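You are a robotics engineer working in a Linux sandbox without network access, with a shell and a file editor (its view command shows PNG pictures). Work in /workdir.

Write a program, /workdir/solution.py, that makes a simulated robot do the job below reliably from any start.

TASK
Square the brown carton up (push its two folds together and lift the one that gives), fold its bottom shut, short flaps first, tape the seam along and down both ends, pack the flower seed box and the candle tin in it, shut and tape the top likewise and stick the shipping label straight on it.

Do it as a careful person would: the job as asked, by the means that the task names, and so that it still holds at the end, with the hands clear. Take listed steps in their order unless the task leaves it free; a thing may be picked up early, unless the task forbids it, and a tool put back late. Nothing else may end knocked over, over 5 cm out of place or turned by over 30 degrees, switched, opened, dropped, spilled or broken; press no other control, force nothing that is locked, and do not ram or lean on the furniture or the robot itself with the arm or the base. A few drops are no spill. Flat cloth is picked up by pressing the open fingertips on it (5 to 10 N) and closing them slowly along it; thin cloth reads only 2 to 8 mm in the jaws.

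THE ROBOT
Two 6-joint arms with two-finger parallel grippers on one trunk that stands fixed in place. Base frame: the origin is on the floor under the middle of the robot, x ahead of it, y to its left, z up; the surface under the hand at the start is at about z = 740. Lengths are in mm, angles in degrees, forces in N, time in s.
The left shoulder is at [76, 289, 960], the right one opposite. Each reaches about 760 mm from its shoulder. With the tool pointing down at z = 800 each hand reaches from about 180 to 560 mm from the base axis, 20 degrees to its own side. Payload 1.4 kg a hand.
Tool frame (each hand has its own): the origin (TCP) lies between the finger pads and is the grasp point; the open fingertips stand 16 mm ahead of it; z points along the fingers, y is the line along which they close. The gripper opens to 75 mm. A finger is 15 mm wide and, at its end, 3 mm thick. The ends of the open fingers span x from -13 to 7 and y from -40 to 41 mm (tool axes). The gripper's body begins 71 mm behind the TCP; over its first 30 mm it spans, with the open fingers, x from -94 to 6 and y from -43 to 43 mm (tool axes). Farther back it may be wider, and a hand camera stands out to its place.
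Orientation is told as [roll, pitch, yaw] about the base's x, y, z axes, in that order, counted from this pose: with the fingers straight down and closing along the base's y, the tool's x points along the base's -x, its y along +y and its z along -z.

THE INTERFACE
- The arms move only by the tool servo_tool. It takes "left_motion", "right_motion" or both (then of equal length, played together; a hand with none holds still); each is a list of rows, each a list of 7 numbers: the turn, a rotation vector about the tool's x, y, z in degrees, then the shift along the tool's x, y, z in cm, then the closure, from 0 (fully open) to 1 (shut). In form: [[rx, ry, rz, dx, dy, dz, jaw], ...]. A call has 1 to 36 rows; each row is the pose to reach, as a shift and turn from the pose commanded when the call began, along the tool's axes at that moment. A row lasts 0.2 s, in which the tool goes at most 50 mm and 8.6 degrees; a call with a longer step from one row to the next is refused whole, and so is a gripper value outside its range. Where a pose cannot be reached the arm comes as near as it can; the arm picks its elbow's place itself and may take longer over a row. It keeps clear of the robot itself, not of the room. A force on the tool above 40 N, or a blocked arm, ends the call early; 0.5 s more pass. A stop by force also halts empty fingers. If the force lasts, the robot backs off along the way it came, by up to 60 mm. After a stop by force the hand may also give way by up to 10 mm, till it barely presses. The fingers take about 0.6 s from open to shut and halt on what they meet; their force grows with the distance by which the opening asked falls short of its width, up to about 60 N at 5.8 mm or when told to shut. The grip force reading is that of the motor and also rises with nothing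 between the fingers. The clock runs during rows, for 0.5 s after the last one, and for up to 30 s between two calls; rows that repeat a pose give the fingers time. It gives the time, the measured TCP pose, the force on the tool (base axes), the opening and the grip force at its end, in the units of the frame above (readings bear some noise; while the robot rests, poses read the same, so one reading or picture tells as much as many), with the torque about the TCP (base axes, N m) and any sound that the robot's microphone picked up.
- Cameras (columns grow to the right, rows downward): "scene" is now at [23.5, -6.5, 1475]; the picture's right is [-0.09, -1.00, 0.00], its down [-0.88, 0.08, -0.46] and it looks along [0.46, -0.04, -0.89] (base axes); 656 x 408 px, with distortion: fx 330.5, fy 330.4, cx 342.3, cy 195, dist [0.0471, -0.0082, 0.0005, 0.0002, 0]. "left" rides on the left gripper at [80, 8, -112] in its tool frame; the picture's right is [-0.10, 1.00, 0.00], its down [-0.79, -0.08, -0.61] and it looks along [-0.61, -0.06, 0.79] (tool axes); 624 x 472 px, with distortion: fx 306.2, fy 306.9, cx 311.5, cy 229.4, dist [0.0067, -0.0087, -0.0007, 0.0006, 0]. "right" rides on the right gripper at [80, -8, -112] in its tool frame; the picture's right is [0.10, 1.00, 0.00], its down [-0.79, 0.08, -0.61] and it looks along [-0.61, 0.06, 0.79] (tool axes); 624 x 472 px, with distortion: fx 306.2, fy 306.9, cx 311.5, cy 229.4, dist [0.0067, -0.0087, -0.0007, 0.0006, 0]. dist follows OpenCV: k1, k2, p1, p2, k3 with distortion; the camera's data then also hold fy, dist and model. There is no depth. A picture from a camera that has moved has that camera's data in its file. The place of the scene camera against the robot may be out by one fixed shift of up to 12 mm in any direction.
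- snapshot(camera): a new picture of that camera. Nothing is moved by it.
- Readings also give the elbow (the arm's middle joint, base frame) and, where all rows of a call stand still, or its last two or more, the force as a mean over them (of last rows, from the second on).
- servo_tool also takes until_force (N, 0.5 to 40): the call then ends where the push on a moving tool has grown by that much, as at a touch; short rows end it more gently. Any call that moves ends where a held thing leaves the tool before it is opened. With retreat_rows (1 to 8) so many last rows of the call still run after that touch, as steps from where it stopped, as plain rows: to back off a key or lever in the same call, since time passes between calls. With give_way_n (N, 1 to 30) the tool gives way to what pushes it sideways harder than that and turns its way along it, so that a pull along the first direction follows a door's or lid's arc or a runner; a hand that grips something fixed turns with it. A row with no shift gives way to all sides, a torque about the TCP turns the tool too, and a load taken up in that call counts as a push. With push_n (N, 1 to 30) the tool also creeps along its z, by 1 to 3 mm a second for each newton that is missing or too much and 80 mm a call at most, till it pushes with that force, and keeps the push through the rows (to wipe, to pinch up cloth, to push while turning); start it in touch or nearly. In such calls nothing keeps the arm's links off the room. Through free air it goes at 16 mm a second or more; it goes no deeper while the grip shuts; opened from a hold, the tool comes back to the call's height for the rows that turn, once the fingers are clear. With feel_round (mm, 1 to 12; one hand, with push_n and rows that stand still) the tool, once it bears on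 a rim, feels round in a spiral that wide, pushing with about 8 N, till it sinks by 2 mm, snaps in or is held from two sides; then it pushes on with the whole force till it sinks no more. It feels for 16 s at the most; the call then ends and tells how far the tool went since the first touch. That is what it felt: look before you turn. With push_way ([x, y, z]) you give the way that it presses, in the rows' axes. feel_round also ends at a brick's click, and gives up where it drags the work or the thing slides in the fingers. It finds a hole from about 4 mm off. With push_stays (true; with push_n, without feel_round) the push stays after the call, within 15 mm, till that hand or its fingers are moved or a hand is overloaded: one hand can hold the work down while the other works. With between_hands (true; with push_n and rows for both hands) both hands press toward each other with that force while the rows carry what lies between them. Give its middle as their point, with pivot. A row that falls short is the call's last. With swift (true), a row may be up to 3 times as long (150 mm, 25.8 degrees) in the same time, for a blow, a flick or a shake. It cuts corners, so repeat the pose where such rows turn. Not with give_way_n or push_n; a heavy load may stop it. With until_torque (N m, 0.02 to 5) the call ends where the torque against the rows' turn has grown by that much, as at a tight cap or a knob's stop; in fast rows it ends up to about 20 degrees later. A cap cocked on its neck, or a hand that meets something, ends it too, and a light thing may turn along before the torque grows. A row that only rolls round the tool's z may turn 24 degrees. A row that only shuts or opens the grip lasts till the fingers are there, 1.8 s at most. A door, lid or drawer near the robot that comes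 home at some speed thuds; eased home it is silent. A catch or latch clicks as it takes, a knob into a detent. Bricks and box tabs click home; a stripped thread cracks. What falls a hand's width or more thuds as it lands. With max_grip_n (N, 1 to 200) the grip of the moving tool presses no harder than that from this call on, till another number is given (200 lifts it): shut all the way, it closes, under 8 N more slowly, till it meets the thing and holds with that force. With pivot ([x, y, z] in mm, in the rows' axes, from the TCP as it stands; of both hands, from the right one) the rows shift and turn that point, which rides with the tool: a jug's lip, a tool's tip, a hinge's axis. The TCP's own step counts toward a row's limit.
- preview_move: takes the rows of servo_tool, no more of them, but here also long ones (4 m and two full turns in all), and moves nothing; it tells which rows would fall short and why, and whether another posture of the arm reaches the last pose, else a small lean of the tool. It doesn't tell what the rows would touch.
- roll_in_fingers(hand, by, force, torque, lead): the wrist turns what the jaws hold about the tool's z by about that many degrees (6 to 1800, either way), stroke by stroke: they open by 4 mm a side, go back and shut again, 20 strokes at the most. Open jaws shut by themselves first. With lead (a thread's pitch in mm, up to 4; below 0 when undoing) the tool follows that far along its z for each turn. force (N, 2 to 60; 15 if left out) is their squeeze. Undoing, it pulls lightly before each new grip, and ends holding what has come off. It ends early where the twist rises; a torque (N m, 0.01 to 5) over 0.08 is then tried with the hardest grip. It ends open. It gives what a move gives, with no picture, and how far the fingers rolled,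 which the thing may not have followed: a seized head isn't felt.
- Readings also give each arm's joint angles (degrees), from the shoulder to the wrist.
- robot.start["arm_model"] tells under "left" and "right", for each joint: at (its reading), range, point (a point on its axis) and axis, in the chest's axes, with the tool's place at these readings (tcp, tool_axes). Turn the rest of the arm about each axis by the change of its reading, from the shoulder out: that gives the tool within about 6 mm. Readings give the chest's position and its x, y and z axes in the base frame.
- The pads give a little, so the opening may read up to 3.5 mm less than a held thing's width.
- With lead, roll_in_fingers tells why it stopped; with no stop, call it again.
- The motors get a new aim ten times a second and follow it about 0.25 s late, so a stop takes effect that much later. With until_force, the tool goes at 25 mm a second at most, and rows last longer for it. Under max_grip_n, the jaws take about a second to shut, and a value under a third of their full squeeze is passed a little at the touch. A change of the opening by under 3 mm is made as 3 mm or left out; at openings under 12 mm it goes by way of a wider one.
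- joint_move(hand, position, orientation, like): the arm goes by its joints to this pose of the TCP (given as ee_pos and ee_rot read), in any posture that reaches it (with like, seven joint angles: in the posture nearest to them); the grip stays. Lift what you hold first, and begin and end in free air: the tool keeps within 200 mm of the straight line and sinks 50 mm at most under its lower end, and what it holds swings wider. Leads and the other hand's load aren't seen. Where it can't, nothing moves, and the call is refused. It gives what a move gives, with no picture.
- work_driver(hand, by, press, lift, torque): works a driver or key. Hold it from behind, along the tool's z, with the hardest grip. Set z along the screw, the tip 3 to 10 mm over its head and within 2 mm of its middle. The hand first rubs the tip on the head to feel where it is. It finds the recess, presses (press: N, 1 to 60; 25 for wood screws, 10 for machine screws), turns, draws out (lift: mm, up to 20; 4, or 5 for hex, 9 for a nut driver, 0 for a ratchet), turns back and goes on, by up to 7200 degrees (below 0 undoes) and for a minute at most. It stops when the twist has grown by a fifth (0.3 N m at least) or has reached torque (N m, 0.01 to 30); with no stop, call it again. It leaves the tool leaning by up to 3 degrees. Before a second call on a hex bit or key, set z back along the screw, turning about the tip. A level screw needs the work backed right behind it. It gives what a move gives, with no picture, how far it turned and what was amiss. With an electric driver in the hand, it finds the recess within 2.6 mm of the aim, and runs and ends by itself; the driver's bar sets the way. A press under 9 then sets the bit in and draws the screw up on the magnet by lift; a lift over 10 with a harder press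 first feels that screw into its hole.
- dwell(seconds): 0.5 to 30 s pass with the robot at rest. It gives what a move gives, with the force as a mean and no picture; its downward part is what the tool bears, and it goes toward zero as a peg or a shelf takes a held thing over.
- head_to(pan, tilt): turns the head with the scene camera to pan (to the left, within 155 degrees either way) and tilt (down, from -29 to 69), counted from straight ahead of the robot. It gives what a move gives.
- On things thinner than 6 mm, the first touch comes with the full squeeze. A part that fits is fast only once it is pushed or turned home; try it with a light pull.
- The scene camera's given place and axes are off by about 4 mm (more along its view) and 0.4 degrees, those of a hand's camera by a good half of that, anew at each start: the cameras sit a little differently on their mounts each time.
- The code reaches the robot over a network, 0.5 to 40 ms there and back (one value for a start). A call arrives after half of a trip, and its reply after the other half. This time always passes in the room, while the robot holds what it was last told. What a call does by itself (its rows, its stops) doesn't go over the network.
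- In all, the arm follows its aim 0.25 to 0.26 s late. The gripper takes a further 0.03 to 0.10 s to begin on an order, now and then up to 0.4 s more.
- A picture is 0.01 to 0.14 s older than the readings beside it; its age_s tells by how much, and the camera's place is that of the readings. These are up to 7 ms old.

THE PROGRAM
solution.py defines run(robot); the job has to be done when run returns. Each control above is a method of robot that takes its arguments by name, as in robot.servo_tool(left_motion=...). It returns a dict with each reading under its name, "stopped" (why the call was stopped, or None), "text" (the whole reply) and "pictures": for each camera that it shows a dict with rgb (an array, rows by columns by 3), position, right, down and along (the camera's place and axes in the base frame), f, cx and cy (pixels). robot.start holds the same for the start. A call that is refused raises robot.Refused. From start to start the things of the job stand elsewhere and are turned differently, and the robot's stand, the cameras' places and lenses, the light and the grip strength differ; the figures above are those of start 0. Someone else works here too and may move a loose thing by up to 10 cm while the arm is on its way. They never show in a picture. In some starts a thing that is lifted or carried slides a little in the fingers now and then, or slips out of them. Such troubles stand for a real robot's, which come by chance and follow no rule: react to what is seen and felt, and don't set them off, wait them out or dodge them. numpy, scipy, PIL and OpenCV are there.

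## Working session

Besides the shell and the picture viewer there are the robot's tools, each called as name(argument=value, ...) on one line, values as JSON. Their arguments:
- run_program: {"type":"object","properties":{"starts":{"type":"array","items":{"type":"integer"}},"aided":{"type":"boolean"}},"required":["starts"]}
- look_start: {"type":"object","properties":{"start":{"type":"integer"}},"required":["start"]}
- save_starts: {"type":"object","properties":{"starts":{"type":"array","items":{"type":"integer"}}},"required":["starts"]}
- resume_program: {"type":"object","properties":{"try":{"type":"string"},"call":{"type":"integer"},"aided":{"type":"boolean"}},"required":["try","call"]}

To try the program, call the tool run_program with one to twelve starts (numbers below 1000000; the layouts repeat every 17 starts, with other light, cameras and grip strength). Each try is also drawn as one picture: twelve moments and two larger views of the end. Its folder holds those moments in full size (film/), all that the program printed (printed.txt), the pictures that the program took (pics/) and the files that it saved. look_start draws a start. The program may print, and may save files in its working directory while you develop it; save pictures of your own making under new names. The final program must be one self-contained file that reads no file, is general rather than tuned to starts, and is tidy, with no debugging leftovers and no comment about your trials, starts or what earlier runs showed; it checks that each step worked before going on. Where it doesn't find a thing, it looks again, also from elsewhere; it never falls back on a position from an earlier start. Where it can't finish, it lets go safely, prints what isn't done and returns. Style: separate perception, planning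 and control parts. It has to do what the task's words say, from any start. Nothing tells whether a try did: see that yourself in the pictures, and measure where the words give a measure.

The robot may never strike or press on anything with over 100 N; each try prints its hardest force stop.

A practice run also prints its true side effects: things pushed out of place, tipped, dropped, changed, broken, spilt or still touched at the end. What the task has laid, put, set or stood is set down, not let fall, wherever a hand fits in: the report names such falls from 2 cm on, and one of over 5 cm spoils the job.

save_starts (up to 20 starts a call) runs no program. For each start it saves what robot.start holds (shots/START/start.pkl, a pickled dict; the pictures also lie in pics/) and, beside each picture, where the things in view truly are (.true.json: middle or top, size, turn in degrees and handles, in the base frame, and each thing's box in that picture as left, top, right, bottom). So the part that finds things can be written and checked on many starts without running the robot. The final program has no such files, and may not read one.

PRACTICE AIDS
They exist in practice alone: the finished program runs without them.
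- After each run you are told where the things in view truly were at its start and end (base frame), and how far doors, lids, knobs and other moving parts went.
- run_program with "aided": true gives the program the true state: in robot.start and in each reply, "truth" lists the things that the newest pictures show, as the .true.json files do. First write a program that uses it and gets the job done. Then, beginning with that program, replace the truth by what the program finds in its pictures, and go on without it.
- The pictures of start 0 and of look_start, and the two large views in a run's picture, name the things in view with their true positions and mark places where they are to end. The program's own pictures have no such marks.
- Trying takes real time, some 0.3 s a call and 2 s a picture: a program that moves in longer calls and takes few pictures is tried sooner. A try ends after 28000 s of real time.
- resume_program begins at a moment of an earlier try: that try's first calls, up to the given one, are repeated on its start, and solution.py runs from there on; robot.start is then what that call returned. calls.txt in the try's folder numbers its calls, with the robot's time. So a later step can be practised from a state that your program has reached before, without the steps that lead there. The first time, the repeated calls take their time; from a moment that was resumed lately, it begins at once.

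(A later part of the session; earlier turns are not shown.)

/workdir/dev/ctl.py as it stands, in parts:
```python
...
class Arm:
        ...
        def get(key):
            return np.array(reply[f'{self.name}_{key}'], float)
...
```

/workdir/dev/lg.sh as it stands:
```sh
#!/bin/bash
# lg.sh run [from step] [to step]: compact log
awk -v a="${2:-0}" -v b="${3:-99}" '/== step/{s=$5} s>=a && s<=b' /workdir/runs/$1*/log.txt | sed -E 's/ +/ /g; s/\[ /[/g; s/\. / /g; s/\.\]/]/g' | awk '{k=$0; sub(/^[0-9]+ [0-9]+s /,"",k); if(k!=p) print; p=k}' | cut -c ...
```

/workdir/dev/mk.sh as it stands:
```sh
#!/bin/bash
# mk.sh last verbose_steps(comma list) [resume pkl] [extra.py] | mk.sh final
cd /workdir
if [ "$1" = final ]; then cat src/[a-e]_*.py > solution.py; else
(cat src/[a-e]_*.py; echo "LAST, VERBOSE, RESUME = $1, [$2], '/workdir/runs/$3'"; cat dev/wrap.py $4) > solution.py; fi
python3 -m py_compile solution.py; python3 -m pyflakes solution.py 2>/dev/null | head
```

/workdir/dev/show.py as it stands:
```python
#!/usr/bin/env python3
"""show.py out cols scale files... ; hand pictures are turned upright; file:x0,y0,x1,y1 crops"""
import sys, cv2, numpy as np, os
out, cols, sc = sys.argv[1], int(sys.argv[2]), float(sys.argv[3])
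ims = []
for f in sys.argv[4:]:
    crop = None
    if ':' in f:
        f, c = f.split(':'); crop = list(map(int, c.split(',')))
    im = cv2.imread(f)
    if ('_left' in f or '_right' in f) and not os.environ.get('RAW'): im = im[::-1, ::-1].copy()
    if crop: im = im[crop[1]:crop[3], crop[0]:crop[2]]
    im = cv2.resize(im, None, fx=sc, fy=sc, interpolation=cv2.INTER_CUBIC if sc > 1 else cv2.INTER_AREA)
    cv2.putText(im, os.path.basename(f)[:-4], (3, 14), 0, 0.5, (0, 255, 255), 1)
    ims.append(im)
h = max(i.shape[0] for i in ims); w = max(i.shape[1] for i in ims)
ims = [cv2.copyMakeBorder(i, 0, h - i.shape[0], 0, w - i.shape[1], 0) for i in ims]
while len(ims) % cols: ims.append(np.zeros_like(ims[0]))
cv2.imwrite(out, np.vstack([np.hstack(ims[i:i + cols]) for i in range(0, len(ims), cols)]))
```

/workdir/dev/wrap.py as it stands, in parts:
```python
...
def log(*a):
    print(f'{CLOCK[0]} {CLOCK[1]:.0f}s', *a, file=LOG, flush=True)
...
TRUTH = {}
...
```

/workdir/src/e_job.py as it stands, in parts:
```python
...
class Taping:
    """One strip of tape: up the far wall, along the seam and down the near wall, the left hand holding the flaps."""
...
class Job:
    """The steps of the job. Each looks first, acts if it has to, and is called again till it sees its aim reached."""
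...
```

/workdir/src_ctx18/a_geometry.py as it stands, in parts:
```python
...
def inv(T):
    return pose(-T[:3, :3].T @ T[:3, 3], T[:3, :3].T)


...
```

View /workdir/runs/134_start184/film.png

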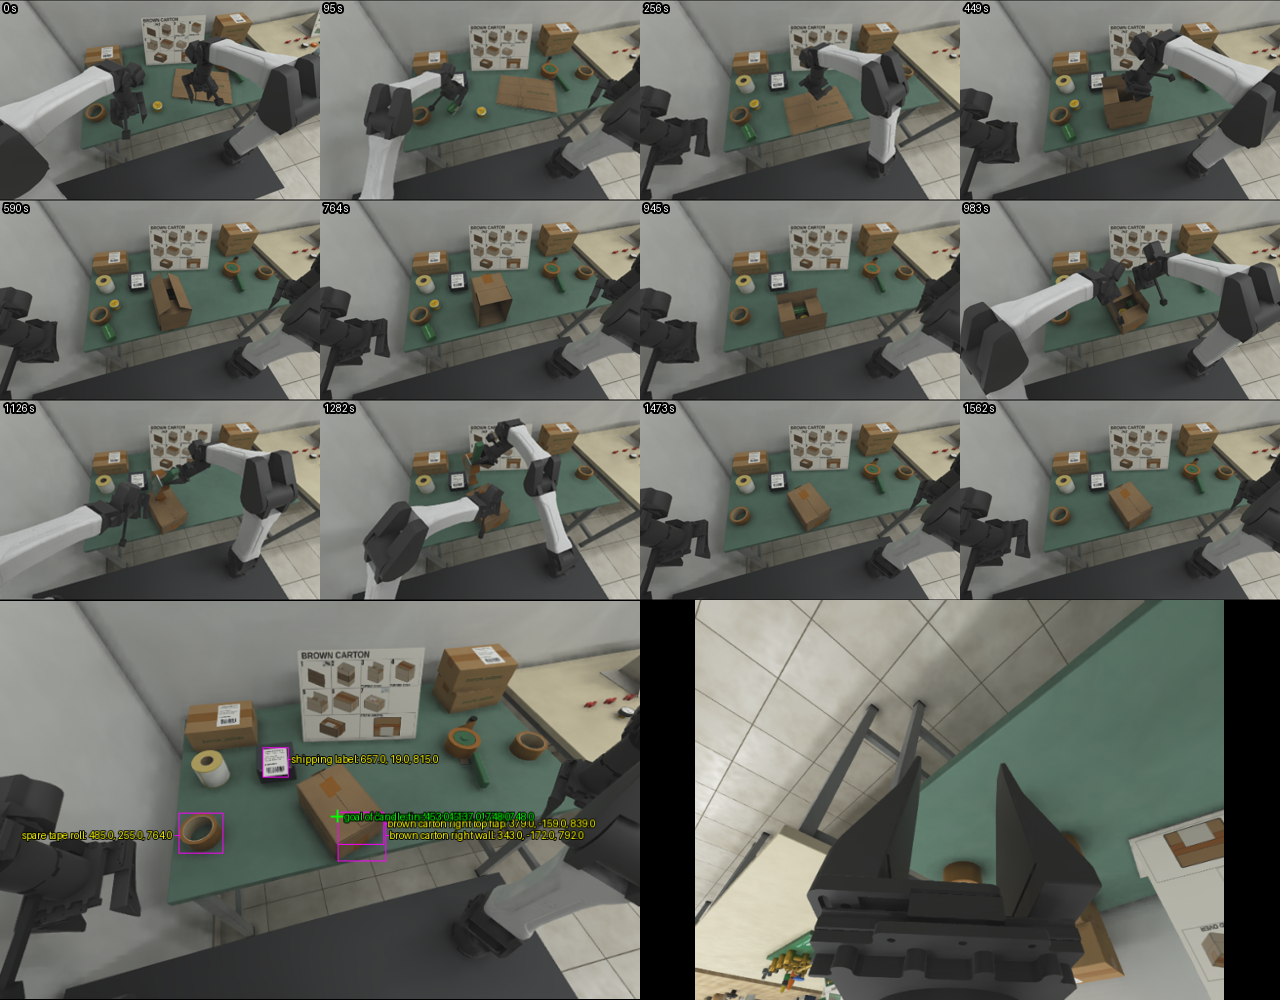

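```bash
cd /workdir && dev/lg.sh 134_start184 10 10 | grep -v " roll " | cut -c1-150; dev/rl.sh 134_start184 10; for r in runs/134_*; do echo $r $(grep -h "find tape gun\|approach right tape" $r/log.txt | sed -E 's/.*gun \[ *//; s/\].*//' | awk '{printf "%s,%s,%s | ", $1,$2,$3}' | cut -c1-150); done; grep -n "^def find_roller" -A32 src/b_perception.py; ls runs/134_start184/pics | grep png | tail -42 | tr '\n' ' '
```

```text
474 534s == step 10 tape the bottom
474 534s find carton [428.4 -133.7 0 ] [89 83 49 54] q0.94
474 534s find tape gun [593.4 -638 1.1] [0] q0.75
476 539s held_up -2,2,-5
482 541s approach right tape gun [603.6 -637.2 1.3]
494 551s grip right 21.8 15.8 -2,1,-2
496 552s insist 0N 3/-2,1,-2
504 559s held_up 0,-1,3
505 559s find carton [428.3 -133.8 0.1] [89 81 49 53] q0.94
505 559s find tape gun [584.6 -637.3 -14.4] [0] q0.73
507 563s held_up 1,0,0
509 564s approach right tape gun [598.7 -637.8 -13.9]
519 573s grip right 22.1 18.7 -2,2,-3
521 575s grip right 21.8 57.8 -2,1,-3
532 584s !! trouble: the tape gun turns in the fingers
538 590s held_up 0,0,1
539 590s find carton [428.6 -133.8 0.2] [89 83 49 54] q0.94
539 590s find tape gun [599.5 -647.6 -14.3] [0] q0.74
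541 594s held_up -1,2,-3
546 597s approach right tape gun [614.6 -648.6 -14.1]
558 607s grip right 22.1 16.9 -4,4,-3
560 609s grip right 21.8 58.3 -5,3,-3
565 613s held_up 1,-1,11
569 628s held_up 0,2,2
577 631s refit q0.60 d25
577 631s roller off [1.9 1.5 1.6]
578 631s refit q0.93 d0
580 636s held_up 1,-2,5
634 666s held_up -3,2,-3
660 679s held_up -5,3,-7
696 701s held_up 0,-1,3
700 708s held_up 2,1,1
712 724s held_up 4,0,0
714 727s held_up 0,-1,1
715 727s find carton [431.6 -134.7 1.1] [89 90 83 85] q0.97
715 727s tape length 67
715 727s find tape gun [591.4 -642.8 -12.2] [0] q0.74
trouble: the tape gun turns in the fingers;133 -60[131 2 -58];123 -64[129 0 -61];125 -64[124 1 -63];125 -60[124 0 -60];125 -55[124 0 -56] r;125 -48[124 0 -48];125 -41[124 0 -45] r;125 -34[125 -1 -36];125 -27[125 -2 -28];125 -21[125 -2 -23] r;127 -10[133 -2 -9];127 16[130 2 18];102 16[101 1 15];102 9[101 -1 7];102 9[103 -1 5] r;90 9[85 1 5];78 9[74 1 5] r;66 9[62 0 5];58 9[53 0 5] r;46 9[39 2 5] r;34 9[28 0 5];22 9[17 0 4] r;10 9[5 0 4] r;-2 9[-7 0 4];-14 9[-20 0 4] r;-26 9[-30 -1 4] r;-38 9[-43 1 4];-50 9[-54 0 4] r;-62 9[-65 1 4];-74 9[-78 0 4] r;-76 9[-79 0 4];-88 9[-91 -1 4] r;-96 16[-96 -1 13];-133 16[-131 0 14];-133 -17[-133 0 -22];-120 -17[-123 1 -29];-123 -18[-119 0 -20] r;-123 -26[-120 2 -27];-123 -35[-120 2 -34];-123 -44[-121 1 -44] r;-123 -53[-121 1 -52];-123 -60[-121 0 -59];-123 -60[-119 -3 -62] s;-140 -55[-141 -1 -62];

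runs/134_start175 593.6,-659.5,2.9 | 592.8,-659.3,2.8 | 597.5,-658.3,2.3 | 574.7,-656.9,-11.7 | 585.4,-660.5,-11.9 | 564.8,-656.3,-12.2 |
runs/134_start176 499.4,-523.8,10.2 | 499.1,-524.8,10.4 | 508.3,-525.2,10.1 | 493.9,-523.5,11.5 | 494.1,-523.8,11.1 | 503.6,-522.3,11.2 | 492.,-529.2,10.8 |
runs/134_start177 529.5,-648.7,-7.6 | 530.5,-649.8,-7.4 | 545.2,-647.8,-6.9 | 514.7,-650.6,-6.1 | 529.7,-649.,-5.7 | 515.,-652.5,-6.3 | 514.8,-653.2,-6.5 | 530.,-651.2,
runs/134_start178 504.5,-601.1,1.7 | 504.,-600.5,2. | 512.4,-599.,2.1 | 499.5,-600.5,3.4 | 499.6,-600.2,3.6 | 509.4,-598.9,3.3 | 497.5,-600.,1.4 |
runs/134_start179 548.9,-577.6,7.3 | 550.1,-580.3,6.8 | 556.8,-577.3,7.3 | 548.6,-583.7,7. | 547.7,-583.7,7.1 | 554.4,-581.2,7.5 | 546.2,-583.6,6.7 |
runs/134_start180 445.1,-559.6,13.8 | 445.,-560.6,14.1 | 455.8,-556.8,13.8 | 440.6,-564.2,14.8 | 440.7,-564.5,14.8 | 449.2,-560.6,14.9 | 442.6,-563.5,15.2 |
runs/134_start181 571.7,-598.6,13.1 | 571.9,-599.,13.1 | 582.,-595.,12.7 | 566.7,-601.6,6.4 | 566.1,-601.2,6.1 | 574.6,-598.8,6.5 | 568.2,-606.,5.7 |
runs/134_start182 480.,-536.8,14.3 | 479.,-536.9,14.1 | 483.6,-534.3,14. | 474.8,-547.3,15.9 | 475.,-547.4,15.9 | 480.2,-544.4,15.6 | 475.2,-541.2,16.2 |
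runs/134_start183 484.6,-667.3,-11.7 | 484.6,-667.5,-11.5 | 494.3,-667.1,-11.3 | 476.1,-666.3,-10.2 | 475.8,-666.2,-10.5 | 485.3,-667.,-10.2 | 478.4,-669.,-10.6 |
runs/134_start184 595.5,-636.8,1.3 | 593.4,-638.,1.1 | 603.6,-637.2,1.3 | 584.6,-637.3,-14.4 | 598.7,-637.8,-13.9 | 599.5,-647.6,-14.3 | 614.6,-648.6,-14.1 | 591.4,-642
405:def find_roller(view, empty, gun):
406-    """How far the upright gun's roller is from where that frame puts it, or None; empty is the same view without it."""
407-    view.hidden |= (cv2.dilate(empty.maps['card'], np.ones((3, 3))) > 0) & (np.abs(view.tones - empty.tones).max(0) < 0.22)
408-    roller = apply(gun, ROLLER)
409-    sight = pose(roller, aim(roller - view.T[:3, 3], gun[:3, 2]))
410-    tape = [np.vstack([cylinder(*ROLLER[:2], 12, 5, 53), cylinder(115, -15, 1, 5, 53)]), gun_shape()['card'][0]]
411-    layers = dict(card=[apply(inv(sight) @ gun, solid) for solid in tape])
412-    match = Match(view, lambda: layers, sight, 50)
413-    frames = [sight @ shift(x, y, 0) for x in range(-40, 41, 5) for y in range(-25, 26, 5)]
414-    seen = refine(view, lambda: layers, max(frames, key=lambda frame: match.score(layers, frame)))
415-    return seen.frame[:3, 3] - roller if seen.quality > 0.3 and apart(seen.frame, sight, 0) < 35 else None
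416-
417-
418-def find_poster(view):
419-    """The leaning poster, by where its paper meets the table; the frame lies under the middle of its foot."""
420-    red, blue, light = view.tones
421-    paper = np.float32((np.hypot(red - 0.22, blue - 0.08) < 0.13) & (light > -0.15) & (view.hidden == 0))
422-    foot = np.array(list(product((8, -8), range(-200, 201, 20), (0,))), float)
423-    beside = np.array(list(product((8, 20), (-235, -220, 220, 235), (0,))), float)
424-    places = np.array(list(product(range(520, 881, 5), range(-550, 101, 15), (0,))), float)
425-    best = Seen(None, (), -1.0)
426-    for yaw in range(-20, 21, 2):
427-        on = sample(paper, view.project(places[:, None] + apply(on_table(0, 0, yaw), np.vstack([foot, beside]))), 0)
428-        quality = on[:, :21].mean(1) - on[:, 21:42].mean(1) - 0.4 * on[:, 42:].mean(1)
429-        if quality.max() > best.quality:
430-            best = Seen(on_table(*places[quality.argmax(), :2], yaw), (), quality.max())
431-    return best
432-
433-
434-def find_left_edge(view):
435-    """How far to the left the table is seen to reach."""
436-    xs, ys = np.arange(300, 900, 5.0), np.arange(200, 600, 4.0)
437-    bare = view.read('table', np.stack(np.broadcast_arrays(xs[:, None], ys[None], TABLE), -1)) > 0.2
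239_right.png 244_right.png 248_right.png 251_scene.png 265_scene.png 307_scene.png 312_scene.png 328_scene.png 335_scene.png 401_scene.png 406_scene.png 419_scene.png 426_scene.png 510_scene.png 518_right.png 522_right.png 541_scene.png 545_right.png 549_right.png 576_scene.png 583_right.png 587_right.png 615_scene.png 616_scene.png 755_scene.png 768_scene.png 797_scene.png 804_scene.png 821_scene.png 831_left.png 837_left.png 854_scene.png 869_scene.png 877_left.png 883_left.png 896_scene.png 911_scene.png 918_scene.png 961_scene.png 966_scene.png 979_scene.png 986_scene.png 
```

```bash
cd /workdir; grep -n "SLOPE" src/c_planning.py; grep -n "def top_slope" -A4 src/c_planning.py; for f in runs/1[1-3][0-9]_*/log.txt; do grep -H " roll .* [r]*s[r]*$" $f | awk '$4>-100{print}' | sed 's/runs\///; s/\/log.txt//' ; done | cut -c1-100 | head -60; grep -c "roller off" runs/1[1-3][0-9]_*/log.txt | awk -F: '{s+=$2}END{print s}'
```

```text
430:    R = rz(-0.75 * max(slope - FAR_SLOPE, 0)) @ ry(slope) @ rx(90)
457:DEEP_SLOPE, FAR_SLOPE, NEAR_SLOPE = 76.0, 70.0, 44.0
461:    return np.interp(x, (-76, -56, 56, 112), (NEAR_SLOPE + 3, NEAR_SLOPE + 5, FAR_SLOPE - 4, FAR_SLOPE))
466:    right = [(142, -50, FAR_SLOPE), (128, -62, DEEP_SLOPE), (127, 16, FAR_SLOPE), (56, 9, top_slope(56)), (-56, 9, top_slope(-56)),
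467:             (-133, 16, NEAR_SLOPE), (-133, -17, NEAR_SLOPE), (-123, -60, NEAR_SLOPE), (-140, -55, NEAR_SLOPE + 8)]
460:def top_slope(x):
461-    return np.interp(x, (-76, -56, 56, 112), (NEAR_SLOPE + 3, NEAR_SLOPE + 5, FAR_SLOPE - 4, FAR_SLOPE))
462-
463-
464-def taping_key_poses(carton, upright):
113_start114:1072 1105s roll 125 -55 [125.   1. -53.] sr
114_start115:1005 1046s roll 125 -60 [123.   1. -60.] sr
114_start118:1157 1175s roll 125 -40 [127.   0. -49.] sr
114_start119:1089 1088s roll 125 -55 [126.  -1. -52.] sr
114_start120:1037 1055s roll 125 -48 [127.   0. -51.] sr
114_start122:1149 1132s roll 125 -48 [126.  -1. -46.] sr
114_start124:1067 1066s roll 125 -60 [126.   1. -57.] sr
114_start127:1107 1119s roll 125 -40 [125.  -1. -39.] sr
114_start127:1157 1150s roll 102 16 [106.   7.  16.] s
114_start127:1295 1275s roll 125 -55 [125.  -0. -53.] sr
114_start133:1036 1041s roll 125 -55 [126.  -0. -55.] sr
115_start118:1557 1539s roll 125 -55 [126.   0. -54.] sr
116_start118:1077 1076s roll 125 -48 [126.   0. -50.] sr
117_start123:965 1006s roll 125 -48 [125.   0. -50.] sr
117_start129:1048 1051s roll 125 -55 [127.   1. -57.] sr
117_start135:1006 1016s roll 125 -48 [124.   0. -51.] sr
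117_start139:992 1028s roll 125 -55 [125.   0. -54.] sr
117_start152:1024 1034s roll 125 -55 [124.   0. -53.] sr
120_start158:1124 1104s roll 102 9 [56. -4. -3.] sr
127_start159:959 970s roll 125 -55 [124.   0. -54.] sr
127_start160:967 994s roll 125 -60 [128.   1. -56.] sr
127_start162:1007 1033s roll 125 -55 [127.  -0. -53.] sr
127_start167:1120 1120s roll 125 -55 [127.  -1. -57.] sr
129_start164:1026 1067s roll 125 -60 [128.   0. -57.] sr
129_start165:1142 1138s roll 125 -48 [124.   1. -47.] sr
129_start166:994 1008s roll 125 -60 [126.  -0. -57.] sr
129_start168:962 964s roll 125 -48 [123.   0. -50.] sr
129_start170:534 579s roll 102 9 [108.  -4.  11.] sr
129_start171:1027 1072s roll 125 -48 [127.   0. -50.] sr
129_start172:1000 1040s roll 125 -48 [132.  -0. -50.] sr
129_start173:1028 1033s roll 125 -55 [127.   0. -54.] sr
129_start174:1053 1045s roll 125 -55 [125.   1. -55.] sr
134_start176:944 979s roll 125 -55 [125.  -1. -53.] sr
134_start177:1244 1255s roll 125 -60 [128.   0. -59.] sr
134_start178:952 995s roll 125 -64 [127.   1. -60.] rsr
134_start179:1037 1060s roll 125 -55 [128.  -1. -53.] sr
134_start180:1072 1052s roll 125 -60 [127.  -1. -56.] sr
134_start181:1070 1119s roll 125 -48 [128.  -0. -49.] sr
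134_start182:983 1016s roll 125 -48 [124.  -1. -53.] sr
134_start183:1002 1011s roll 125 -48 [124.   0. -51.] sr
134_start184:1068 1084s roll 125 -60 [125.  -0. -58.] sr
134_start184:1098 1100s roll 66 9 [66.  0.  4.] sr
134_start184:1476 1384s roll 125 -64 [126.   1. -64.] rsr
100
```

```bash
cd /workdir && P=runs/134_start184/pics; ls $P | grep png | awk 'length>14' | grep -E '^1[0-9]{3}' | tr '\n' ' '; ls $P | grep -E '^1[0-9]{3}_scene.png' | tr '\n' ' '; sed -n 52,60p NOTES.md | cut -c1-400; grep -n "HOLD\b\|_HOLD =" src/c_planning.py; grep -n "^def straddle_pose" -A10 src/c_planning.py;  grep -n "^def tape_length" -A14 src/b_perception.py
```

```text
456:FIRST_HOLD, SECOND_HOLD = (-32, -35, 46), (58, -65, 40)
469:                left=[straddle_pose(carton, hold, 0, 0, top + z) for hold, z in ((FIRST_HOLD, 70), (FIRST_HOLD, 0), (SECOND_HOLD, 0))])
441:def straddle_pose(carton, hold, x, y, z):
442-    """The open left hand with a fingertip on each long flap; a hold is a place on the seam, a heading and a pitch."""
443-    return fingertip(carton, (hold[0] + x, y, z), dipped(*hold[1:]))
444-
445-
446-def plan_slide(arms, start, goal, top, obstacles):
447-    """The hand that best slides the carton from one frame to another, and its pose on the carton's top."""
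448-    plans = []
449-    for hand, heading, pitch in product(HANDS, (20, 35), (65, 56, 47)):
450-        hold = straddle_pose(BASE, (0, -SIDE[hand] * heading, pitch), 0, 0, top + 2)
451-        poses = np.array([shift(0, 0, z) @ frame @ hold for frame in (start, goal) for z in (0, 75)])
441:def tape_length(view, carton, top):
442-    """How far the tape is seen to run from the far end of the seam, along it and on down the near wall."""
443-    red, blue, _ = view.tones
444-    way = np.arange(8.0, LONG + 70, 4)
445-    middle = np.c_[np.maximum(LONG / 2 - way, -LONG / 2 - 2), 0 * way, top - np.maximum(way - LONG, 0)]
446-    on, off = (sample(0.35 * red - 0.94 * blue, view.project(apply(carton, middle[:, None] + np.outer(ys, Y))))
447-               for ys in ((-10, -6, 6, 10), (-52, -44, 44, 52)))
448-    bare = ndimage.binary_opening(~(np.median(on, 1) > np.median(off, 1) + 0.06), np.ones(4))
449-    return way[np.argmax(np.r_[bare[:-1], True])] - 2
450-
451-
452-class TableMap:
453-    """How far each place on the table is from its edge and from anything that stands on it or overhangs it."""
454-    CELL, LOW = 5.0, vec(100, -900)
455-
```

```bash
cd /workdir && P=runs/134_start184/pics; C=270,110,420,290; python3 dev/show.py tmp/a.png 3 3.5 $P/615_scene.png:$C $P/1086_scene.png:$C $P/1239_scene.png:$C $P/1282_scene.png:$C $P/1425_scene.png:$C $P/1728_scene.png:$C; grep -n "tape length" dev/wrap.py
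```

```text
71:    r = _tape_length(*a); log('tape length', round(r - LONG)); return r
```

View /workdir/tmp/a.png

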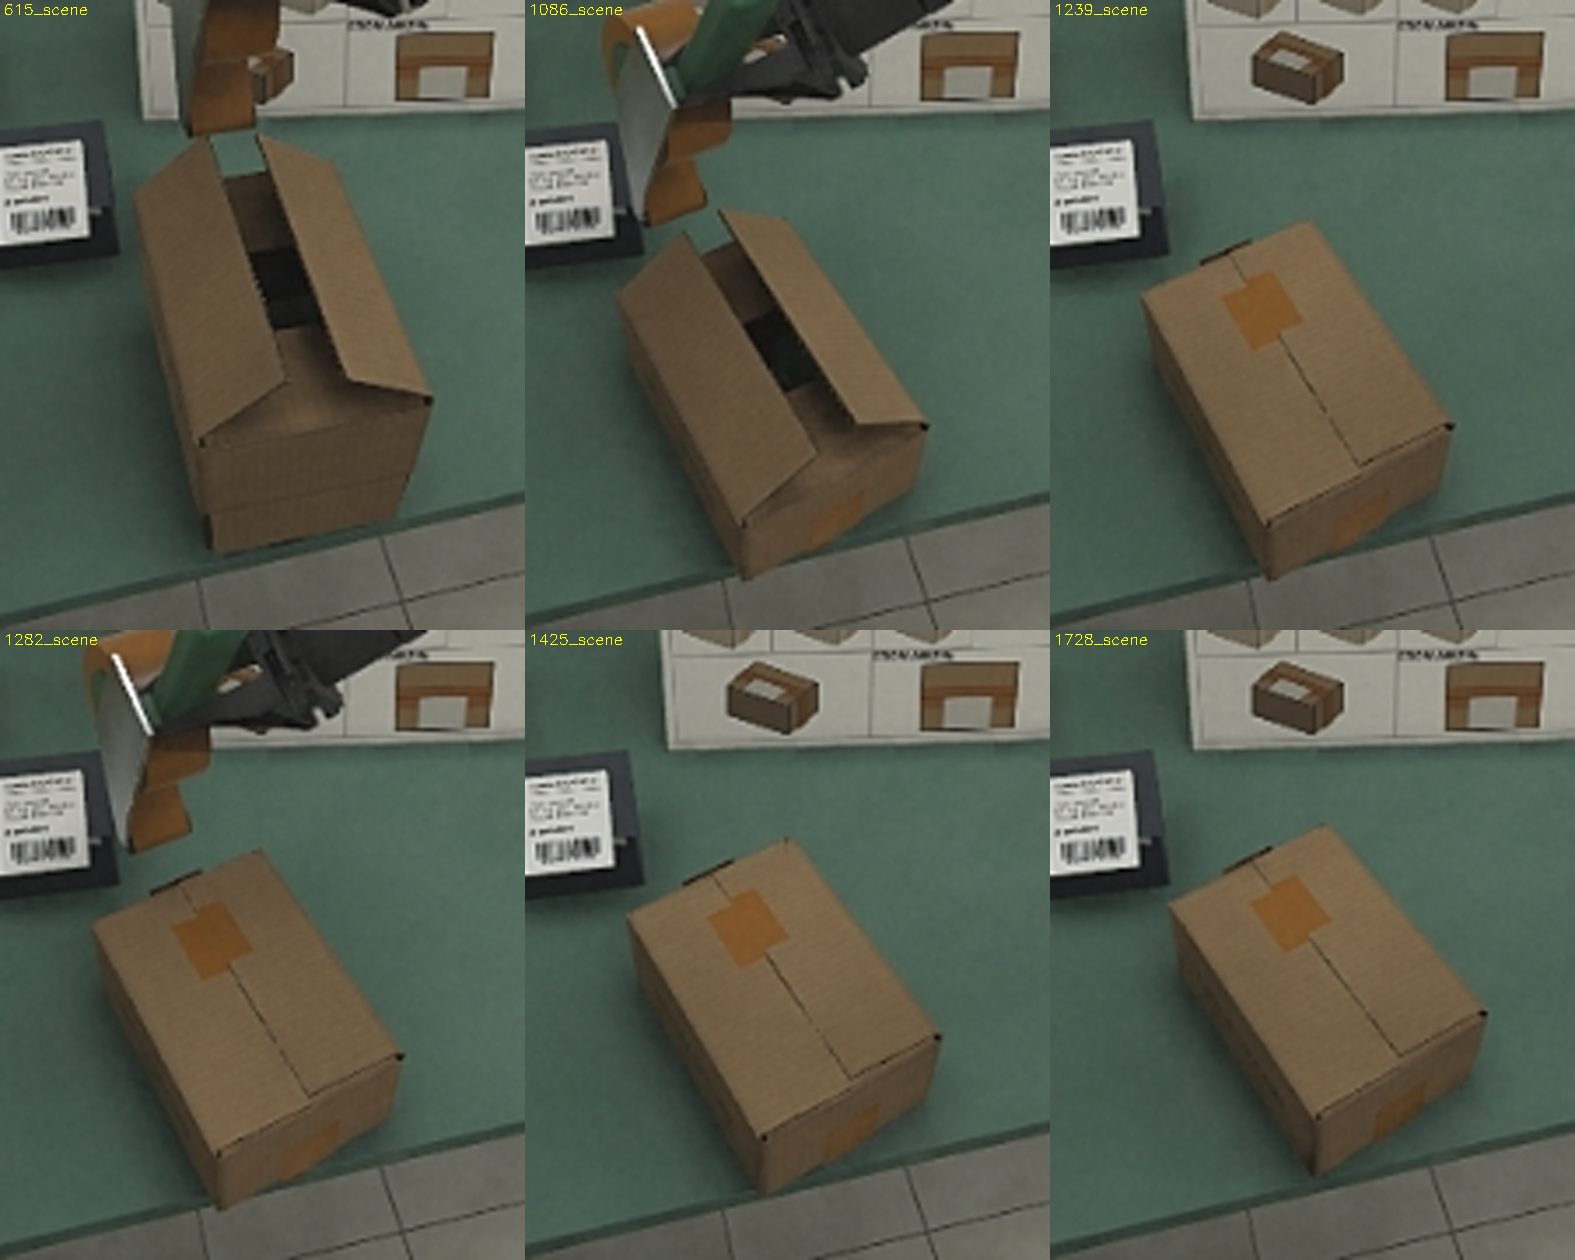

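```bash
cd /workdir && cat dev/x_peek.py; cat dev/wrap.py | cut -c1-220
```

```text
def run(robot):
    s = robot.start
    _print({k: s[k] for k in s if k.endswith(('ee_pos', 'grip_width', 't_force'))})
    for c in ('right', 'left', 'scene'): r = robot.snapshot(camera=c); _print(brief(r['truth']))


# ---- dev wrapper
import pickle, os, time, traceback
np.set_printoptions(precision=1, suppress=True, linewidth=200)
LOG = open('log.txt', 'w')
def log(*a):
    print(f'{CLOCK[0]} {CLOCK[1]:.0f}s', *a, file=LOG, flush=True)
CLOCK = [0, 0.0]
TRUTH = {}
class Proxy:
    def __init__(s, robot): s._r = robot; s.start = robot.start; s.Refused = robot.Refused
    def __getattr__(s, n):
        f = getattr(s._r, n)
        def call(**k):
            r = f(**k); CLOCK[0] += 1
            if 'time_s' in r: CLOCK[1] = r['time_s']
            if n == 'preview_move' and 'fall short' in r['text']: log('SHORT', r['text'][:170])
            if n == 'servo_tool' and 'out of reach' in r['text']: log('REACH', r['text'][r['text'].index('out of reach') - 11:][:190].split(chr(10))[0])
            if n == 'joint_move': log('RESYNC', k['hand'])
            if r.get('stopped'):
                log('STOP', r['stopped'][:150], *[(h, ints(r[h + '_ee_pos']), ints(r[h + '_ee_rot']), 'F', ints(r[h + '_force']), 'q', ints(r[h + '_joint angles'])) for h in HANDS if h + '_motion' in k])
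                if 'blocked' in r['stopped']: pickle.dump((k, {x: r[x] for x in r if x != 'pictures'}, s.before), open(f'blocked{CLOCK[0]}.pkl', 'wb'))
            if 'left_ee_pos' in r: s.before = {x: r[x] for x in r if x != 'pictures'}
            if r.get('heard') and r['heard'] not in ('rip', 'snap'): log('HEARD', r['heard'])
            if n == 'snapshot':
                TRUTH.update({t['name']: t for t in r.get('truth') or []}); s.last = r
                if k['camera'] == 'scene' and r.get('truth'): log('   pic', brief(r['truth']))
            if n == 'servo_tool':
                s.forces = {h: np.array(r[h + '_force']) for h in HANDS}
                for h in HANDS:
                    if np.linalg.norm(s.forces[h]) > 28: log('FORCE', h, ints(s.forces[h]), 'at', ints(r[h + '_ee_pos']), 'q', ints(r[h + '_joint angles']))
            return r
        return call
def brief(truth):
    out = {}
    for t in truth:
        n = t['name']
        if 'now' in t:
            k = ''.join(x[0] for x in n.split()[2:4]).upper().replace('W', 'w'); v = t['now']
            if k == 'Bw': v = 180 - v
            if k[1] == 'w': k = 'w'
            if abs(v) > 1.5: out[k] = f'{k}={v:.0f}'
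        elif n == 'brown carton': out['~'] = f"c{[int(x) for x in t['centre']]} y{t['yaw']:.0f} t{t['tilt']}"
    return ' '.join(out[k] for k in sorted(out))
def true_of(name):
    t = TRUTH.get(name)
    return vec(*t['centre'][:2], t['yaw']) if t else None
def traced(cls, name, show):
    f = getattr(cls, name)
    def g(self, *a, **k):
        r = f(self, *a, **k); m = show(self, r, *a, **k)
        if m is not None: log(name, *m)
        return r
    setattr(cls, name, g)
traced(Job, 'find', lambda j, r, name, *a, **k: (name, place_of(r.frame), np.round(r.extra), f'q{r.quality:.2f}', *(['true', true_of(name)] if name in TRUTH else [])))
traced(Job, 'approach', lambda j, r, hand, name, *a: (hand, name, place_of(r)))
traced(Job, 'observe', lambda j, r, *a: (r,) if len(a) > 1 else None)
traced(Rig, 'held_up', lambda g, r, hand, by: (ints(g.arm[hand].lag),))
traced(Rig, 'grip', lambda g, r, hand, f: (hand, r, g.robot.before[hand + '_grip_force'], ints(g.arm[hand].lag)))
traced(Rig, 'insist', lambda g, r, ways, *a, **k: [f'{g.arm[h].push @ w:.0f}N {g.arm[h].lag @ w:.0f}/{ints(g.arm[h].lag)}' for h, w in ways.items()])
traced(Calibration, 'extended', lambda _, r, *a: (lambda c: (c.places[-1] - true_of('brown carton') if TRUTH else c.places[-1], ''.join(n[0] for n in r[1]), 'L', c.x[:6], c.x[6:9], round(c.x[15], 1), 'R', c.x[16:22], c.x
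traced(Job, 'plan_places', lambda j, r: ([place_of(getattr(j.places, k)).round().astype(int).tolist() for k in ('flat', 'bottom_across', 'bottom_along', 'top_across', 'top_along')],))
traced(Job, 'best_grip', lambda j, r, hand, item, *a: (hand, item.name, round(r[1], 1)))
traced(Taping, 'roll', lambda t, r, x, z, *a, **k: (round(x), z, (t.roller() - [0, 0, t.top]).round(), ''.join(w[0] for w in r)))
_find_label, _plan_label = find_label, plan_label
def find_label(v, f):
    r = _find_label(v, f); log('label', place_of(r), 'z', round(r[2, 3] - TABLE, 1)); return r
_refine, _tape_length, _find_roller = refine, tape_length, find_roller
def tape_length(*a):
    r = _tape_length(*a); log('tape length', round(r - LONG)); return r
def find_roller(*a):
    r = _find_roller(*a); log('roller off', r); return r
def refine(*a, **k):
    r = _refine(*a, **k)
    import sys
    if sys._getframe(1).f_code.co_name in ('confirm', 'approach', 'descend', 'find_roller'): log('  refit', f'q{r.quality:.2f} d{apart(r.frame, a[2]):.0f}')
    return r
STEP = [0]
def ints(v): return ','.join(str(int(round(x))) for x in v)
traced(Rig, 'play', lambda g, r, paths, *a, **k: [f"{h[0].upper()} {ints(apply(g.arm[h].pose, g.arm[h].point))} lag {ints(g.arm[h].lag)} F {ints(g.robot.forces[h])} |" for h in paths] if STEP[0] in VERBOSE else None)
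def touch(g, r, paths, *a, **k):
    tips = {h: apply(g.arm[h].goal, (1.5, 0, 15))[2] - TABLE for h in paths}
    if len(paths) == 2 and max(tips.values()) < 2 and g.left.push[2] < -1.5:
        return ['TOUCH'] + [(apply(g.arm[h].pose, (1.5, 0, 15)) - apply(g.arm[h].goal, (1.5, 0, 15)) * (1, 1, 0) - TABLE * Z) for h in HANDS]
traced(Rig, 'play', touch)
_settle = Rig.settle
def settle(g, *hs, **k):
    try: _settle(g, *hs, **k)
    except Trouble: log('settle', *[(h, ints(g.arm[h].goal[:3, 3]), 'lag', ints(g.arm[h].lag), ints(g.arm[h].q - g.arm[h].offset)) for h in hs]); raise
Rig.settle = settle
_print = print
def print(*a, **k):
    if 'file' not in k: log('!!', *a)
    _print(*a, **k)
class Pick(pickle.Pickler):
    def persistent_id(s, o):
        if isinstance(o, Proxy): return 'robot'
        if callable(o) and getattr(o, '__name__', '') in globals() and not isinstance(o, type): return o.__name__
        if isinstance(o, type) and globals().get(o.__name__) is o: return o.__name__
        if isinstance(o, View): return 'None'
def run(robot):
    robot = Proxy(robot); first = 0
    if robot.start['time_s'] > 0.5:
        class Un(pickle.Unpickler):
            def persistent_load(s, n): return robot if n == 'robot' else None if n == 'None' else globals()[n]
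        first, CLOCK[:], job = Un(open(RESUME, 'rb')).load()
        fresh = make_items()
        for a, b in zip(job.items, fresh): a.way, a.lean, a.force, a.off_middle = b.way, b.lean, b.force, b.off_middle
        if first <= 6: job.rig.calibration.tips = {}
        job.rest = dict(PARK)
        job.__dict__.setdefault('drags', 0); job.__dict__.setdefault('squarings', 0); 'poster' in job.__dict__ and setattr(job, 'backdrop', poster_blocks(job.poster)); job.__dict__.setdefault('short_leans', (0, 0)); job.
        if job.places and not hasattr(job.places, 'aside'): job.places.aside = choose_place(job.rig.arm, job.table, job.fixtures(), vec(360, -20, 0), 60, (0,), patch((-115, -80), (115, 80)), ())
        if 'fixup' in globals(): fixup(job)
    else:
        job = Job(robot)
    steps = job.steps()
    for i, (name, step) in list(enumerate(steps))[first:LAST]:
        Pick(open(f'state{i}.pkl', 'wb')).dump((i, CLOCK, job))
        STEP[0] = i; log('== step', i, name); _print(f'[{i}:{CLOCK[0]}]', end=' ')
        try:
            if not job.attempt(step):
                print('not done:', name); return
        except Exception:
            print(traceback.format_exc()[-700:]); return
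    Pick(open(f'state{i + 1}.pkl', 'wb')).dump((i + 1, CLOCK, job))
    print('end', CLOCK)
```

```bash
cd /workdir && cat > dev/x_roll.py <<'E'
_roll = Taping.roll
SHOTS = [0]
def roll(self, x, z, slope, push=(0, 0, 0), rows=2):
    r = _roll(self, x, z, slope, push, rows)
    if (round(x), z) in ((133, -60), (125, -41), (102, 16), (90, 9), (66, 9), (34, 9), (10, 9), (-26, 9)) and SHOTS[0] < 9:
        SHOTS[0] += 1
        for c in ('scene', 'right', 'left'):
            self.rig.robot.snapshot(camera=c)
        g = self.rig.right.pose @ inv(self.grip); t = TRUTH.get('green tape gun')
        log('GUN model', g[:3, 3].round(), 'x', g[:3, 0].round(3).tolist(), 'z', g[:3, 2].round(3).tolist(), 'true', {k: v for k, v in (t or {}).items() if k not in ('name', 'box')}, 'F', self.rig.robot.forces['right'], 'w', self.rig.right.width)
        TRUTH.pop('green tape gun', 0)
    return r
Taping.roll = roll
def attempt(self, step):
    for _ in range(3):
        if step(): return True
Job.attempt = attempt
E
dev/mk.sh 16 "" 134_start184/state15.pkl dev/x_roll.py
```

```text
(no output)
```

resume_program(try="134_start184", call=1007, aided=true)

```text
start 184: the program ran to its end; ended at 1141 s after 192 calls; force stops 0; side effects: wo carton back top is still touched; wo carton front top is still touched; wo gun is still touched; picture: runs/135_start184/film.png
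truly, at the start (base frame, mm): flower seed box middle [502.0, 65.0, 760.0], turned -51.0 degrees; brown carton inside top [506.0, -318.0, 818.0], turned -115.0 degrees; candle tin middle [425.0, -84.0, 761.0], turned -43.0 degrees; shipping label middle [657.0, 19.0, 815.0], turned -95.0 degrees; brown carton front bottom flap middle [466.0, -300.0, 742.0], turned to 0.0 degrees (shut 90.0, open 0.0); brown carton left bottom flap middle [484.0, -270.0, 748.0], turned to 0.0 degrees (shut 90.0, open 0.0); brown carton back bottom flap middle [404.0, -436.0, 751.0], turned to 0.0 degrees (shut 90.0, open 0.0); brown carton right bottom flap middle [393.0, -470.0, 744.0], turned to -0.0 degrees (shut 90.0, open 0.0); brown carton left wall middle [561.0, -305.0, 748.0], turned to 2.0 degrees (shut 90.0, open 0.0); brown carton back wall middle [484.0, -473.0, 751.0], turned to 178.0 degrees (shut 90.0, open 0.0); spare tape roll middle [485.0, 255.0, 764.0], turned -90.0 degrees; brown carton left top flap middle [639.0, -340.0, 748.0], turned to 0.0 degrees (shut 90.0, open 0.0); brown carton front top flap middle [628.0, -374.0, 742.0], turned to 0.0 degrees (shut 90.0, open 0.0); brown carton back top flap middle [565.0, -510.0, 751.0], turned to 0.0 degrees (shut 90.0, open 0.0)
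truly, at the end (base frame, mm): brown carton middle [450.0, -181.0, 792.0], turned -166.0 degrees; candle tin middle [408.0, -91.0, 766.0], turned 155.0 degrees; shipping label middle [657.0, 19.0, 815.0], turned -95.0 degrees; brown carton right top flap middle [357.0, -124.0, 839.0], turned to 90.2 degrees (shut 90.0, open 0.0); brown carton back top flap middle [416.0, -71.0, 843.0], turned to 90.3 degrees (shut 90.0, open 0.0); green tape gun middle [560.0, -77.0, 1027.0], turned 30.0 degrees; brown carton front top flap middle [441.0, -144.0, 843.0], turned to 90.3 degrees (shut 90.0, open 0.0); brown carton right wall middle [320.0, -134.0, 792.0], turned to 87.4 degrees (shut 90.0, open 0.0); brown carton back wall middle [407.0, -34.0, 792.0], turned to 92.6 degrees (shut 90.0, open 0.0); brown carton left top flap middle [501.0, -91.0, 839.0], turned to 90.1 degrees (shut 90.0, open 0.0); brown carton back bottom flap middle [416.0, -71.0, 742.0], turned to 90.0 degrees (shut 90.0, open 0.0); brown carton left wall middle [537.0, -81.0, 792.0], turned to 87.4 degrees (shut 90.0, open 0.0); label feeder middle [683.0, 17.0, 777.0], turned -95.0 degrees; spare tape roll middle [485.0, 255.0, 764.0], turned -90.0 degrees; spare printer roll middle [705.0, 225.0, 780.0], turned -90.0 degrees
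truly, parts that move: brown carton front bottom flap turns from 90 (shut) to 0 (open) degrees: 0 at the start, -1.1 to 90.3 on the way, 90 at the end; brown carton left bottom flap turns from 90 (shut) to 0 (open) degrees: 0 at the start, 0 to 145.4 on the way, 89.7 at the end; brown carton back bottom flap turns from 90 (shut) to 0 (open) degrees: 0 at the start, -13.3 to 90.3 on the way, 90 at the end; brown carton right bottom flap turns from 90 (shut) to 0 (open) degrees: -0 at the start, -0 to 143 on the way, 89.7 at the end; brown carton left wall turns from 90 (shut) to 0 (open) degrees: 2 at the start, 2 to 135 on the way, 87.4 at the end; brown carton back wall turns from 90 (shut) to 0 (open) degrees: 178 at the start, 45 to 178 on the way, 92.6 at the end; brown carton left top flap turns from 90 (shut) to 0 (open) degrees: 0 at the start, 0 to 147.3 on the way, 90.1 at the end; brown carton front top flap turns from 90 (shut) to 0 (open) degrees: 0 at the start, -2.6 to 90.3 on the way, 90.3 at the end
[15:1007] tep):
           ~~~~~~~~~~~^^^^^^
  File "solution.py", line 2959, in attempt
    if step(): return True
       ~~~~^^
  File "solution.py", line 2008, in <lambda>
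    ('fold the top shut', lambda: self.fold_end(True)), ('tape the top', lambda: self.tape_end(True)),
                                                                                 ~~~~~~~~~~~~~^^^^^^
  File "solution.py", line 2635, in tape_end
    taping.lay(NEAR_SLOPE - 4 * (laid > LONG))
    ~~~~~~~~~~^^^^^^^^^^^^^^^^^^^^^^^^^^^^^^^^
  File "solution.py", line 1966, in lay
    x = self.begin()
  File "solution.py", line 1960, in begin
    raise Trouble('the tape does not stick')
<run_path>.Trouble: the tape does not stick
```

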